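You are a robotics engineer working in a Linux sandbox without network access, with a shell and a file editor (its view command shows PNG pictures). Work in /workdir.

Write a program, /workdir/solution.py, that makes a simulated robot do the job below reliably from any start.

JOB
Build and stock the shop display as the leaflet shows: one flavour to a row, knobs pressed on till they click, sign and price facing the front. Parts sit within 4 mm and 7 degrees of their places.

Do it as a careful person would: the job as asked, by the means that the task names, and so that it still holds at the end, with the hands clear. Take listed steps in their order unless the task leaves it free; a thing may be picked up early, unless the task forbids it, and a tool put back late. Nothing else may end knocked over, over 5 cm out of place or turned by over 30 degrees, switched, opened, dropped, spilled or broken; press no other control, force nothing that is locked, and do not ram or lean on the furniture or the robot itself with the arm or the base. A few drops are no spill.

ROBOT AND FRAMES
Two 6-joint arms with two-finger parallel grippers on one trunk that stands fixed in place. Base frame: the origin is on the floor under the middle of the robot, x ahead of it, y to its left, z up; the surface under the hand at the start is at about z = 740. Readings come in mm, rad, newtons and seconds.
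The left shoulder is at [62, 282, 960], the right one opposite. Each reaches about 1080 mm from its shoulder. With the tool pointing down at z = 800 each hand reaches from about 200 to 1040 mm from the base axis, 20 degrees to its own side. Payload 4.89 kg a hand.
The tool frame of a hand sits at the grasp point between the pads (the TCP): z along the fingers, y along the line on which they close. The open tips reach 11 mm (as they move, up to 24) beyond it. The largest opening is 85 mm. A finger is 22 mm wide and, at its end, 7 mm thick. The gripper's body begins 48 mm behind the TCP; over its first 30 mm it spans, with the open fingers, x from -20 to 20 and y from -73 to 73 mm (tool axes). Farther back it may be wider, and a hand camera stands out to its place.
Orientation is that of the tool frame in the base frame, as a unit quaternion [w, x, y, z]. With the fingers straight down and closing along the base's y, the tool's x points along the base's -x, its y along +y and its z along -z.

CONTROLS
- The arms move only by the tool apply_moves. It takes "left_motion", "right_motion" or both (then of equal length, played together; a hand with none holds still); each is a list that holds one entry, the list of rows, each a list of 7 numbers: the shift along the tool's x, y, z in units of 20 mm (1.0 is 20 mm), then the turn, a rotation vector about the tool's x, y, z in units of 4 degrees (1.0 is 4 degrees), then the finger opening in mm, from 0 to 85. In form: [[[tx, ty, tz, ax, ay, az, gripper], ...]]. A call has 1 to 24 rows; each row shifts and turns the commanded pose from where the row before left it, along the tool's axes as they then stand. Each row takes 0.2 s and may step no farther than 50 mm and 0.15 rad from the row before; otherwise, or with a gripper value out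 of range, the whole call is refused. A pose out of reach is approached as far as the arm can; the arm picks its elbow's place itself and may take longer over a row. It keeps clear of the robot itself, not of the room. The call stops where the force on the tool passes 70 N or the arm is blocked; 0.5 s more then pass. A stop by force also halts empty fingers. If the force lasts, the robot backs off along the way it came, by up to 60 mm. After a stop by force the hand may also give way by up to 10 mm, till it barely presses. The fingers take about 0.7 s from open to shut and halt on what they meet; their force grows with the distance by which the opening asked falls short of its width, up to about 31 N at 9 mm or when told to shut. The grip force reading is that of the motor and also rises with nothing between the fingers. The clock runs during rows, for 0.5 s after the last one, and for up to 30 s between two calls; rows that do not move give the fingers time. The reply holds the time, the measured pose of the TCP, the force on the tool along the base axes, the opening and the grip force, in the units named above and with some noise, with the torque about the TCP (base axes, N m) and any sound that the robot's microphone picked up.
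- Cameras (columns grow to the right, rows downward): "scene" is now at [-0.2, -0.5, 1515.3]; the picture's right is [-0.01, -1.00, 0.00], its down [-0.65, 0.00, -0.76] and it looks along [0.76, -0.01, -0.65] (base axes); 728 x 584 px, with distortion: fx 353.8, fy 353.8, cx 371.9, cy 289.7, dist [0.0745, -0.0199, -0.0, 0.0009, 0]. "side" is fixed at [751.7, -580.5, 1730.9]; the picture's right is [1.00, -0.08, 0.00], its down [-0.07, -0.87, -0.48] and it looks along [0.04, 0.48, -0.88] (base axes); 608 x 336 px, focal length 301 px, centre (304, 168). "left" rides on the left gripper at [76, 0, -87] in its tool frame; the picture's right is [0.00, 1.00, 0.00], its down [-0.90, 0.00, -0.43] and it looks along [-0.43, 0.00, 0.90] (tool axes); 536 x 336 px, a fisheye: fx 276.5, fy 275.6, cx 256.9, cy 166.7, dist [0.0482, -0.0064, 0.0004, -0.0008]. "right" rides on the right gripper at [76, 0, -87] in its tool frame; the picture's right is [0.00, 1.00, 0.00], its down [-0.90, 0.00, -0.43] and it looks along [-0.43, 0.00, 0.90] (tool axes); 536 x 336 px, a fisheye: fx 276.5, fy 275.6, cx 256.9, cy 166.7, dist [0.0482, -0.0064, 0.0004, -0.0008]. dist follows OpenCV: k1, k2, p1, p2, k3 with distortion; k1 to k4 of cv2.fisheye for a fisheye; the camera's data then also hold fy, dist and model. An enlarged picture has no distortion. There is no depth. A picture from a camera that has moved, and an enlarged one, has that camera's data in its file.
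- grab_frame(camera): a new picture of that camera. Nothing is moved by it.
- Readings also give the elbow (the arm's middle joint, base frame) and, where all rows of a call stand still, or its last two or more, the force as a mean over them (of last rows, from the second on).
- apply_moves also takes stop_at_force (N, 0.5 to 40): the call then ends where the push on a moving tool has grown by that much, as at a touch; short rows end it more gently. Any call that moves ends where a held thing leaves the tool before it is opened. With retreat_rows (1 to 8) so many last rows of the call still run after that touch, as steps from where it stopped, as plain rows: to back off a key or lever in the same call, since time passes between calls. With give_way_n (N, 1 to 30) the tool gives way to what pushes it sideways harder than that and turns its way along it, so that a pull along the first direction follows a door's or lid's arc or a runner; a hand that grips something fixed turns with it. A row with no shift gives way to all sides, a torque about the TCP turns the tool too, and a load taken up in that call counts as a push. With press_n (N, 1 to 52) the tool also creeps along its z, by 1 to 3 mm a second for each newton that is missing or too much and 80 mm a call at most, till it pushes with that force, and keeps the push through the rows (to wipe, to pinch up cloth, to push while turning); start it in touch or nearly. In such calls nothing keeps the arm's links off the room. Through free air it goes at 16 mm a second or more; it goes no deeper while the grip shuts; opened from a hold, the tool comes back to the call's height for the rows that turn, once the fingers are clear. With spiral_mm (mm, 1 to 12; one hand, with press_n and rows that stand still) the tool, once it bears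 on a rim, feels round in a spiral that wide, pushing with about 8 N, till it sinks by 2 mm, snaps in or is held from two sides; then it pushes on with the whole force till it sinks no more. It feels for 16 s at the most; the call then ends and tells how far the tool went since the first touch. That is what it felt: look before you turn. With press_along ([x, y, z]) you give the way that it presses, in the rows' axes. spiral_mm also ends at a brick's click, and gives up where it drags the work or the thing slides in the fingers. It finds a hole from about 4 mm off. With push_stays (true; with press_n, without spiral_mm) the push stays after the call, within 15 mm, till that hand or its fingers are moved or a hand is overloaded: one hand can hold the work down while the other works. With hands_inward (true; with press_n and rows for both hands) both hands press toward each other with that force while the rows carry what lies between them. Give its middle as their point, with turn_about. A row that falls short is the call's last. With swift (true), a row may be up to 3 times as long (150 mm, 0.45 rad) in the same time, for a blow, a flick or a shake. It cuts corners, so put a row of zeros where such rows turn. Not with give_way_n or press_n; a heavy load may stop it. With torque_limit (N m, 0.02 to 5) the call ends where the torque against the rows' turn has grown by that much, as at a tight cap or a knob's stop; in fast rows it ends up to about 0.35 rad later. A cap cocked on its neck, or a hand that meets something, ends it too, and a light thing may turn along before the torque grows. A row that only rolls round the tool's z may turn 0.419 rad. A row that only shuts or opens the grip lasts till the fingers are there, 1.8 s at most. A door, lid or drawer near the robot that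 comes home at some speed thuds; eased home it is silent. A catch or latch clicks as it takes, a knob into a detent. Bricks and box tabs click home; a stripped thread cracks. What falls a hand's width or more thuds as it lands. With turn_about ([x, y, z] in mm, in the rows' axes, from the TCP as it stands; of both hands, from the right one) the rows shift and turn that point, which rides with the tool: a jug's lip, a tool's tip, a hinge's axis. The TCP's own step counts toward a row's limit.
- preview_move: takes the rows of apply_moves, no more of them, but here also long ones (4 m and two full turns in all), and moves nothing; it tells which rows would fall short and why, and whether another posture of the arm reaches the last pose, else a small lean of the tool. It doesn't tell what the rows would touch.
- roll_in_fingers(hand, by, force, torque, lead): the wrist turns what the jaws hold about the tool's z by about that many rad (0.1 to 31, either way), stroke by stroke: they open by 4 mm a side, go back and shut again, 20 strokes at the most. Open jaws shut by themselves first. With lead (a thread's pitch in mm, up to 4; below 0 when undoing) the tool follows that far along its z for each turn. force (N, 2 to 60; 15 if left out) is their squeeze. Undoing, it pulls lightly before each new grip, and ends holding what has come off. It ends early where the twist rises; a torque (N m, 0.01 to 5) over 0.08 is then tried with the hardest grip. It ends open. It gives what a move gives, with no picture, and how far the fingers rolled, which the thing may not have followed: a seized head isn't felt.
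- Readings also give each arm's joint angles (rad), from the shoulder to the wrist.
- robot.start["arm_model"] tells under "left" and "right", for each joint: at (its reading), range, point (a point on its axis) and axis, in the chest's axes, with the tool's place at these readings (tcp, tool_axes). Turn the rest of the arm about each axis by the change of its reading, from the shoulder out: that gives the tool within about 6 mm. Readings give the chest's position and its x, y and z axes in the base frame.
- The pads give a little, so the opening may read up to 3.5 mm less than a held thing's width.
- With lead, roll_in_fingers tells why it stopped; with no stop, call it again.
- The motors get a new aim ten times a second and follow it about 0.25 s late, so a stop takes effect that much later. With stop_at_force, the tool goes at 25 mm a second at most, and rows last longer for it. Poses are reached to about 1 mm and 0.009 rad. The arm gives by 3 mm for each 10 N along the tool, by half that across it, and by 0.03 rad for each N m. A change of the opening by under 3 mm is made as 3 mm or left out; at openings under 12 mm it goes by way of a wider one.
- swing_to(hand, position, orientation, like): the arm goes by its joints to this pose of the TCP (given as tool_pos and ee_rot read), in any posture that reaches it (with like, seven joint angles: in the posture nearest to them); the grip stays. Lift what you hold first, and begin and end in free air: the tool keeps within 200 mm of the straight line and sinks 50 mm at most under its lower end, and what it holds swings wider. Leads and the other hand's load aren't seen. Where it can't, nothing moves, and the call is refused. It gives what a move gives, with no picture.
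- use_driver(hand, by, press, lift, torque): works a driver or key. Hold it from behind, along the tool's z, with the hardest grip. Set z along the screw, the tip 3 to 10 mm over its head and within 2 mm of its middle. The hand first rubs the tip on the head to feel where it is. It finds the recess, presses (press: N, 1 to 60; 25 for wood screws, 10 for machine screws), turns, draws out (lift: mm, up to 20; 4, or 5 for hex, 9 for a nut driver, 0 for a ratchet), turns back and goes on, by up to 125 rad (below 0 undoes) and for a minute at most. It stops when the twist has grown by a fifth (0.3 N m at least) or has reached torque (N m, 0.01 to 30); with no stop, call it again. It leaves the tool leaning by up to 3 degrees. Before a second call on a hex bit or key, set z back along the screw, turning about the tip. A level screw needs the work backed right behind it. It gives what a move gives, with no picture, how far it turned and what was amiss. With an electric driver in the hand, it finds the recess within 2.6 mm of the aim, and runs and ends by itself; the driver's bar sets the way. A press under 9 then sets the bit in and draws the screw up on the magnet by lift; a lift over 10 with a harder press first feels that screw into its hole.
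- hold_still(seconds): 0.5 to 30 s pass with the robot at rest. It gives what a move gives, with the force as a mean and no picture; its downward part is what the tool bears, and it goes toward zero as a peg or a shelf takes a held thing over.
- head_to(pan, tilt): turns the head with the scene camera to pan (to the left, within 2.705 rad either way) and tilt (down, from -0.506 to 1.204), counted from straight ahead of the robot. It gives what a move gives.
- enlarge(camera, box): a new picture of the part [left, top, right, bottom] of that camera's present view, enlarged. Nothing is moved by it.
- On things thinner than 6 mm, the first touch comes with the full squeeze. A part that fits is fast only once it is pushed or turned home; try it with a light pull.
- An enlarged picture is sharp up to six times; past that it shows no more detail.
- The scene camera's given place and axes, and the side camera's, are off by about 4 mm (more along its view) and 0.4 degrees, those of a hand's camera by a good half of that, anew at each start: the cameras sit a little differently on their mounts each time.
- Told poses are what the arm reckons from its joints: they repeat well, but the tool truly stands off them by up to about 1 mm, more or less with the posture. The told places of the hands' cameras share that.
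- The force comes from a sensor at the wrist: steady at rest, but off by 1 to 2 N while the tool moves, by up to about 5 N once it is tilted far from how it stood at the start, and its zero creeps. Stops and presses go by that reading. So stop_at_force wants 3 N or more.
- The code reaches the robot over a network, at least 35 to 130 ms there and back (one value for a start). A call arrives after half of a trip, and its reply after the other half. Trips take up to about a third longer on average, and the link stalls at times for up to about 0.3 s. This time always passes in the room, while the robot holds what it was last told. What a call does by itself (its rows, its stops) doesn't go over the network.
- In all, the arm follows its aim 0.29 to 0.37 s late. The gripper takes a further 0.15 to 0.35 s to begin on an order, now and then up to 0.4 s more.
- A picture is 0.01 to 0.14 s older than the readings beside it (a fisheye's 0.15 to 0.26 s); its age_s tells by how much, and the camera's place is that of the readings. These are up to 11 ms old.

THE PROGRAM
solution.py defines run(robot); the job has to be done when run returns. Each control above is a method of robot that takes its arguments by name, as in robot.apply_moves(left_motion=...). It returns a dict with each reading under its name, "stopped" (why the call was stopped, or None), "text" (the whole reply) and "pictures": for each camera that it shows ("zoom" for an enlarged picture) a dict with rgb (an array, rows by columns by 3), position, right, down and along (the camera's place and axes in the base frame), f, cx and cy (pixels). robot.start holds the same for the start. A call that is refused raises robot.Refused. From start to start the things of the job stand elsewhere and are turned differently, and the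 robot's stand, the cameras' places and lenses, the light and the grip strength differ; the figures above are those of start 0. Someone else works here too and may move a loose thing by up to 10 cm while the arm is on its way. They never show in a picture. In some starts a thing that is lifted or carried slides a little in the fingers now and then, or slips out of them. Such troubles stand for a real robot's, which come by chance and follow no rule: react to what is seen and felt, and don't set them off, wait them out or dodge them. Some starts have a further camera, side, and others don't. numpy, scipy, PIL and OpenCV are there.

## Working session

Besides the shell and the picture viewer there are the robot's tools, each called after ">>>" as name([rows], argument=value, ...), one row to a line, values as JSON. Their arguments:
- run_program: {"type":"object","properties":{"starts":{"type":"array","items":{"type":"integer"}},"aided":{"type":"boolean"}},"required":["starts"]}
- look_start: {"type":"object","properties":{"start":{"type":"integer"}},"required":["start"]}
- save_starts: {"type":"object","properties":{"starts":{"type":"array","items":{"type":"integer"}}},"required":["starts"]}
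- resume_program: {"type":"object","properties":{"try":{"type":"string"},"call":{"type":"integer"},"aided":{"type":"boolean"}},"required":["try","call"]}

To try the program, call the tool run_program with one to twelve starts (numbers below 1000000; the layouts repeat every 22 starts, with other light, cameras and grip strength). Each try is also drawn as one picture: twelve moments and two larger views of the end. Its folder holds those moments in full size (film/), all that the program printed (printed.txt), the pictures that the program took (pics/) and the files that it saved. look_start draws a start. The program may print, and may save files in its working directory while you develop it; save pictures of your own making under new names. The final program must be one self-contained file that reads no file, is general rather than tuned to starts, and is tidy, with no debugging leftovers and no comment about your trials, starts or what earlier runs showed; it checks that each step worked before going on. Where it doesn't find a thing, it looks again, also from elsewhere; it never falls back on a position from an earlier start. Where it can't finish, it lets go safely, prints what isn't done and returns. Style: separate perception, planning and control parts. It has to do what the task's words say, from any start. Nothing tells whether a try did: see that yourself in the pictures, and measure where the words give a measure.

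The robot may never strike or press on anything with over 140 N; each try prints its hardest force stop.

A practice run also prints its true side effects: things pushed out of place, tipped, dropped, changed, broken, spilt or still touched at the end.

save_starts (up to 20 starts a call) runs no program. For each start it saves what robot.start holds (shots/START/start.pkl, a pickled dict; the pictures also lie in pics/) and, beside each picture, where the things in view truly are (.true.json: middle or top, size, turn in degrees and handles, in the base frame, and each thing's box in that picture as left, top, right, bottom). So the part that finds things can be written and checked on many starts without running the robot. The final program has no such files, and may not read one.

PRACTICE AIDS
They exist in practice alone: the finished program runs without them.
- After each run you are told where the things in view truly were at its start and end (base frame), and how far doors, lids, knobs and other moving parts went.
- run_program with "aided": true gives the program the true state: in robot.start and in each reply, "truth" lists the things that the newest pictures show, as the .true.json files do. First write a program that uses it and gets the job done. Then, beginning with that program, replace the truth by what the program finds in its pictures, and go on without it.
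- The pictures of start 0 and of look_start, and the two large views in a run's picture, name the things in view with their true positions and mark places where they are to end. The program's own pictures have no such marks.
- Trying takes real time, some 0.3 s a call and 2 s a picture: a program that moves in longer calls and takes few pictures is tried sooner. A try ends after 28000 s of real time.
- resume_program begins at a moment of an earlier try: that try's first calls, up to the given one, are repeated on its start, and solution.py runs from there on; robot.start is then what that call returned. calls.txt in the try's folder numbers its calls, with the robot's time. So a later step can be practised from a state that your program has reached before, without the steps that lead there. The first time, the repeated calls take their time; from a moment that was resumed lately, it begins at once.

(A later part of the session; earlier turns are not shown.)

>>> run_program(starts=[0], aided=true)

```text
start 0: the program ran to its end; ended at 1 s after 5 calls; force stops 0; side effects: none; picture: runs/003_start0/film.png
truly, at the start (base frame, mm): display base middle [860.0, -65.0, 756.0], turned -93.0 degrees; short post middle [609.0, -262.0, 764.0], turned -99.0 degrees; short post middle [1018.0, -171.0, 764.0], turned -148.0 degrees; display shelf middle [680.0, -355.0, 746.0], turned -89.0 degrees; tall post middle [869.0, -440.0, 781.0], turned 147.0 degrees; tall post middle [891.0, -366.0, 781.0], turned -108.0 degrees; display shelf middle [776.0, -361.0, 746.0], turned -86.0 degrees; header sign middle [947.0, -375.0, 797.0], turned -92.0 degrees; price block middle [669.0, -16.0, 756.0], turned 70.0 degrees; spiral cracker tub middle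 [888.0, 437.0, 766.0], turned 31.0 degrees; spiral cracker tub middle [613.0, 275.0, 766.0], turned 61.0 degrees; spiral cracker tub middle [831.0, 184.0, 766.0], turned 97.0 degrees; macaroni tub middle [792.0, 319.0, 766.0], turned -37.0 degrees; macaroni tub middle [713.0, 450.0, 766.0], turned 62.0 degrees; macaroni tub middle [970.0, 218.0, 766.0], turned -119.0 degrees; cheese stick tub middle [959.0, 129.0, 766.0], turned 70.0 degrees
truly, at the end (base frame, mm): display base middle [860.0, -65.0, 756.0], turned -93.0 degrees; short post middle [609.0, -262.0, 764.0], turned -99.0 degrees; short post middle [1018.0, -171.0, 764.0], turned -148.0 degrees; display shelf middle [680.0, -355.0, 746.0], turned -89.0 degrees; tall post middle [869.0, -440.0, 781.0], turned 147.0 degrees; tall post middle [891.0, -366.0, 781.0], turned -108.0 degrees; display shelf middle [776.0, -361.0, 746.0], turned -86.0 degrees; header sign middle [947.0, -375.0, 797.0], turned -92.0 degrees; price block middle [669.0, -16.0, 756.0], turned 70.0 degrees; spiral cracker tub middle [888.0, 437.0, 766.0], turned 31.0 degrees; spiral cracker tub middle [613.0, 275.0, 766.0], turned 61.0 degrees; spiral cracker tub middle [831.0, 184.0, 766.0], turned 97.0 degrees; macaroni tub middle [792.0, 319.0, 766.0], turned -37.0 degrees; macaroni tub middle [713.0, 450.0, 766.0], turned 62.0 degrees; macaroni tub middle [970.0, 218.0, 766.0], turned -119.0 degrees; cheese stick tub middle [959.0, 129.0, 766.0], turned 70.0 degrees
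 1.    ,  0.0013]), 'down': array([9.026e-01, 5.000e-04, 4.304e-01]), 'along': array([ 0.4304,  0.0017, -0.9026]), 'f': 490.7, 'cx': 456.4, 'cy': 271.8, 'age_s': 0.204} (536, 536, 3)
['Refused', 'start']
[{'name': 'display base', 'centre': [860.0, -65.0, 756.0], 'size': [270.0, 224.0, 33.0], 'yaw': -93.0, 'tilt': 0, 'foot_top_z': [740.0, 773.0]}, {'name': 'short post', 'centre': [609.0, -262.0, 764.0], 'size': [24.0, 24.0, 49.0], 'yaw': -99.0, 'tilt': 0, 'foot_top_z': [740.0, 789.0]}, {'name': 'short post', 'centre': [1018.0, -171.0, 764.0], 'size': [24.0, 24.0, 49.0], 'yaw': -148.0, 'tilt': 0, 'foot_top_z': [740.0, 789.0]}, {'name': 'display shelf', 'centre': [680.0, -355.0, 746.0], 'size': [270.0, 58.0, 12.0], 'yaw': -89.0, 'tilt': 0, 'foot_top_z': [740.0, 752.0]}, {'name': 'tall post', 'centre': [869.0, -440.0, 781.0], 'size': [24.0, 24.0, 83.0], 'yaw': 147.0, 'tilt': 0, 'foot_top_z': [740.0, 823.0]}, {'name': 'tall post', 'centre': [891.0, -366.0, 781.0], 'size': [24.0, 24.0, 83.0], 'yaw': -108.0, 'tilt': 0, 'foot_top_z': [740.0, 823.0]}, {'name': 'display shelf', 'centre': [776.0, -361.0, 746.0], 'size': [270.0, 58.0, 12.0], 'yaw': -86.0, 'tilt': 0, 'foot_top_z': [740.0, 752.0]}, {'name': 'header sign', 'centre': [947.0, -375.0, 797.0], 'size': [264.0, 28.0, 114.0], 'yaw': -92.0, 'tilt': 0, 'foot_top_z': [740.0, 854.0]}, {'name': 'price block', 'centre': [669.0, -16.0, 756.0], 'size': [80.0, 14.0, 32.0], 'yaw': 70.0, 'tilt': 0, 'foot_top_z': [740.0, 772.0]}, {'name': 'spiral cracker tub', 'centre': [888.0, 437.0, 766.0], 'size': [52.0, 52.0, 52.0], 'yaw': 31.0, 'tilt': 0, 'foot_top_z': [740.0, 792.0]}, {'name': 'spiral cracker tub', 'centre': [613.0, 275.0, 766.0], 'size': [52.0, 52.0, 52.0], 'yaw': 61.0, 'tilt': 0, 'foot_top_z': [740.0, 792.0]}, {'name': 'spiral cracker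 tub', 'centre': [831.0, 184.0, 766.0], 'size': [52.0, 52.0, 52.0], 'yaw': 97.0, 'tilt': 0, 'foot_top_z': [740.0, 792.0]}, {'name': 'macaroni tub', 'centre': [792.0, 319.0, 766.0], 'size': [52.0, 52.0, 52.0], 'yaw': -37.0, 'tilt': 0, 'foot_top_z': [740.0, 792.0]}, {'name': 'macaroni tub', 'centre': [713.0, 450.0, 766.0], 'size': [52.0, 52.0, 52.0], 'yaw': 62.0, 'tilt': 0, 'foot_top_z': [740.0, 792.0]}, {'name': 'macaroni tub', 'centre': [970.0, 218.0, 766.0], 'size': [52.0, 52.0, 52.0], 'yaw': -119.0, 'tilt': 0, 'foot_top_z': [740.0, 792.0]}, {'name': 'cheese stick tub', 'centre': [959.0, 129.0, 766.0], 'size': [52.0, 52.0, 52.0], 'yaw': 70.0, 'tilt': 0, 'foot_top_z': [740.0, 792.0]}]
```

```bash
cd /workdir; ls -R runs/003_start0; cat runs/003_start0/printed.txt | head -30; cat runs/003_start0/calls.txt
```

```text
runs/003_start0:
calls.txt
film
film.png
pics
printed.txt
solution.py

runs/003_start0/film:
00_0s.png
01_0s.png
02_0s.png
03_0s.png
04_0s.png
05_0s.png
06_1s.png
07_1s.png
08_1s.png
09_1s.png
10_1s.png
11_1s.png

runs/003_start0/pics:
000_left.json
000_left.png
000_right.json
000_right.png
000_scene.json
000_scene.png
000_side.json
000_side.png
001_zoom.json
001_zoom.png
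002_zoom.json
002_zoom.png
003_zoom.json
003_zoom.png
004_zoom.json
004_zoom.png
005_zoom.json
005_zoom.png
5.22 times; it has an f, cx and cy of its own
{'position': array([-1.0000e-01, -6.0000e-01,  1.5153e+03]), 'right': array([-0.0066, -1.    ,  0.    ]), 'down': array([-0.6454,  0.0042, -0.7638]), 'along': array([ 0.7638, -0.005 , -0.6454]), 'f': 1846.5, 'cx': 529.1, 'cy': 625.4, 'age_s': 0.078} (581, 728, 3)
{'position': array([ 526.4, -178.7, 1085.1]), 'right': array([-0.0011,  1.    ,  0.0013]), 'down': array([9.026e-01, 5.000e-04, 4.304e-01]), 'along': array([ 0.4304,  0.0017, -0.9026]), 'f': 490.7, 'cx': 456.4, 'cy': 271.8, 'age_s': 0.204} (536, 536, 3)
['Refused', 'start']
[{'name': 'display base', 'centre': [860.0, -65.0, 756.0], 'size': [270.0, 224.0, 33.0], 'yaw': -93.0, 'tilt': 0, 'foot_top_z': [740.0, 773.0]}, {'name': 'short post', 'centre': [609.0, -262.0, 764.0], 'size': [24.0, 24.0, 49.0], 'yaw': -99.0, 'tilt': 0, 'foot_top_z': [740.0, 789.0]}, {'name': 'short post', 'centre': [1018.0, -171.0, 764.0], 'size': [24.0, 24.0, 49.0], 'yaw': -148.0, 'tilt': 0, 'foot_top_z': [740.0, 789.0]}, {'name': 'display shelf', 'centre': [680.0, -355.0, 746.0], 'size': [270.0, 58.0, 12.0], 'yaw': -89.0, 'tilt': 0, 'foot_top_z': [740.0, 752.0]}, {'name': 'tall post', 'centre': [869.0, -440.0, 781.0], 'size': [24.0, 24.0, 83.0], 'yaw': 147.0, 'tilt': 0, 'foot_top_z': [740.0, 823.0]}, {'name': 'tall post', 'centre': [891.0, -366.0, 781.0], 'size': [24.0, 24.0, 83.0], 'yaw': -108.0, 'tilt': 0, 'foot_top_z': [740.0, 823.0]}, {'name': 'display shelf', 'centre': [776.0, -361.0, 746.0], 'size': [270.0, 58.0, 12.0], 'yaw': -86.0, 'tilt': 0, 'foot_top_z': [740.0, 752.0]}, {'name': 'header sign', 'centre': [947.0, -375.0, 797.0], 'size': [264.0, 28.0, 114.0], 'yaw': -92.0, 'tilt':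 0, 'foot_top_z': [740.0, 854.0]}, {'name': 'price block', 'centre': [669.0, -16.0, 756.0], 'size': [80.0, 14.0, 32.0], 'yaw': 70.0, 'tilt': 0, 'foot_top_z': [740.0, 772.0]}, {'name': 'spiral cracker tub', 'centre': [888.0, 437.0, 766.0], 'size': [52.0, 52.0, 52.0], 'yaw': 31.0, 'tilt': 0, 'foot_top_z': [740.0, 792.0]}, {'name': 'spiral cracker tub', 'centre': [613.0, 275.0, 766.0], 'size': [52.0, 52.0, 52.0], 'yaw': 61.0, 'tilt': 0, 'foot_top_z': [740.0, 792.0]}, {'name': 'spiral cracker tub', 'centre': [831.0, 184.0, 766.0], 'size': [52.0, 52.0, 52.0], 'yaw': 97.0, 'tilt': 0, 'foot_top_z': [740.0, 792.0]}, {'name': 'macaroni tub', 'centre': [792.0, 319.0, 766.0], 'size': [52.0, 52.0, 52.0], 'yaw': -37.0, 'tilt': 0, 'foot_top_z': [740.0, 792.0]}, {'name': 'macaroni tub', 'centre': [713.0, 450.0, 766.0], 'size': [52.0, 52.0, 52.0], 'yaw': 62.0, 'tilt': 0, 'foot_top_z': [740.0, 792.0]}, {'name': 'macaroni tub', 'centre': [970.0, 218.0, 766.0], 'size': [52.0, 52.0, 52.0], 'yaw': -119.0, 'tilt': 0, 'foot_top_z': [740.0, 792.0]}, {'name': 'cheese stick tub', 'centre': [959.0, 129.0, 766.0], 'size': [52.0, 52.0, 52.0], 'yaw': 70.0, 'tilt': 0, 'foot_top_z': [740.0, 792.0]}]
1 0.1 s enlarge
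2 0.2 s enlarge
3 0.3 s enlarge
4 0.4 s enlarge
5 0.5 s enlarge
```

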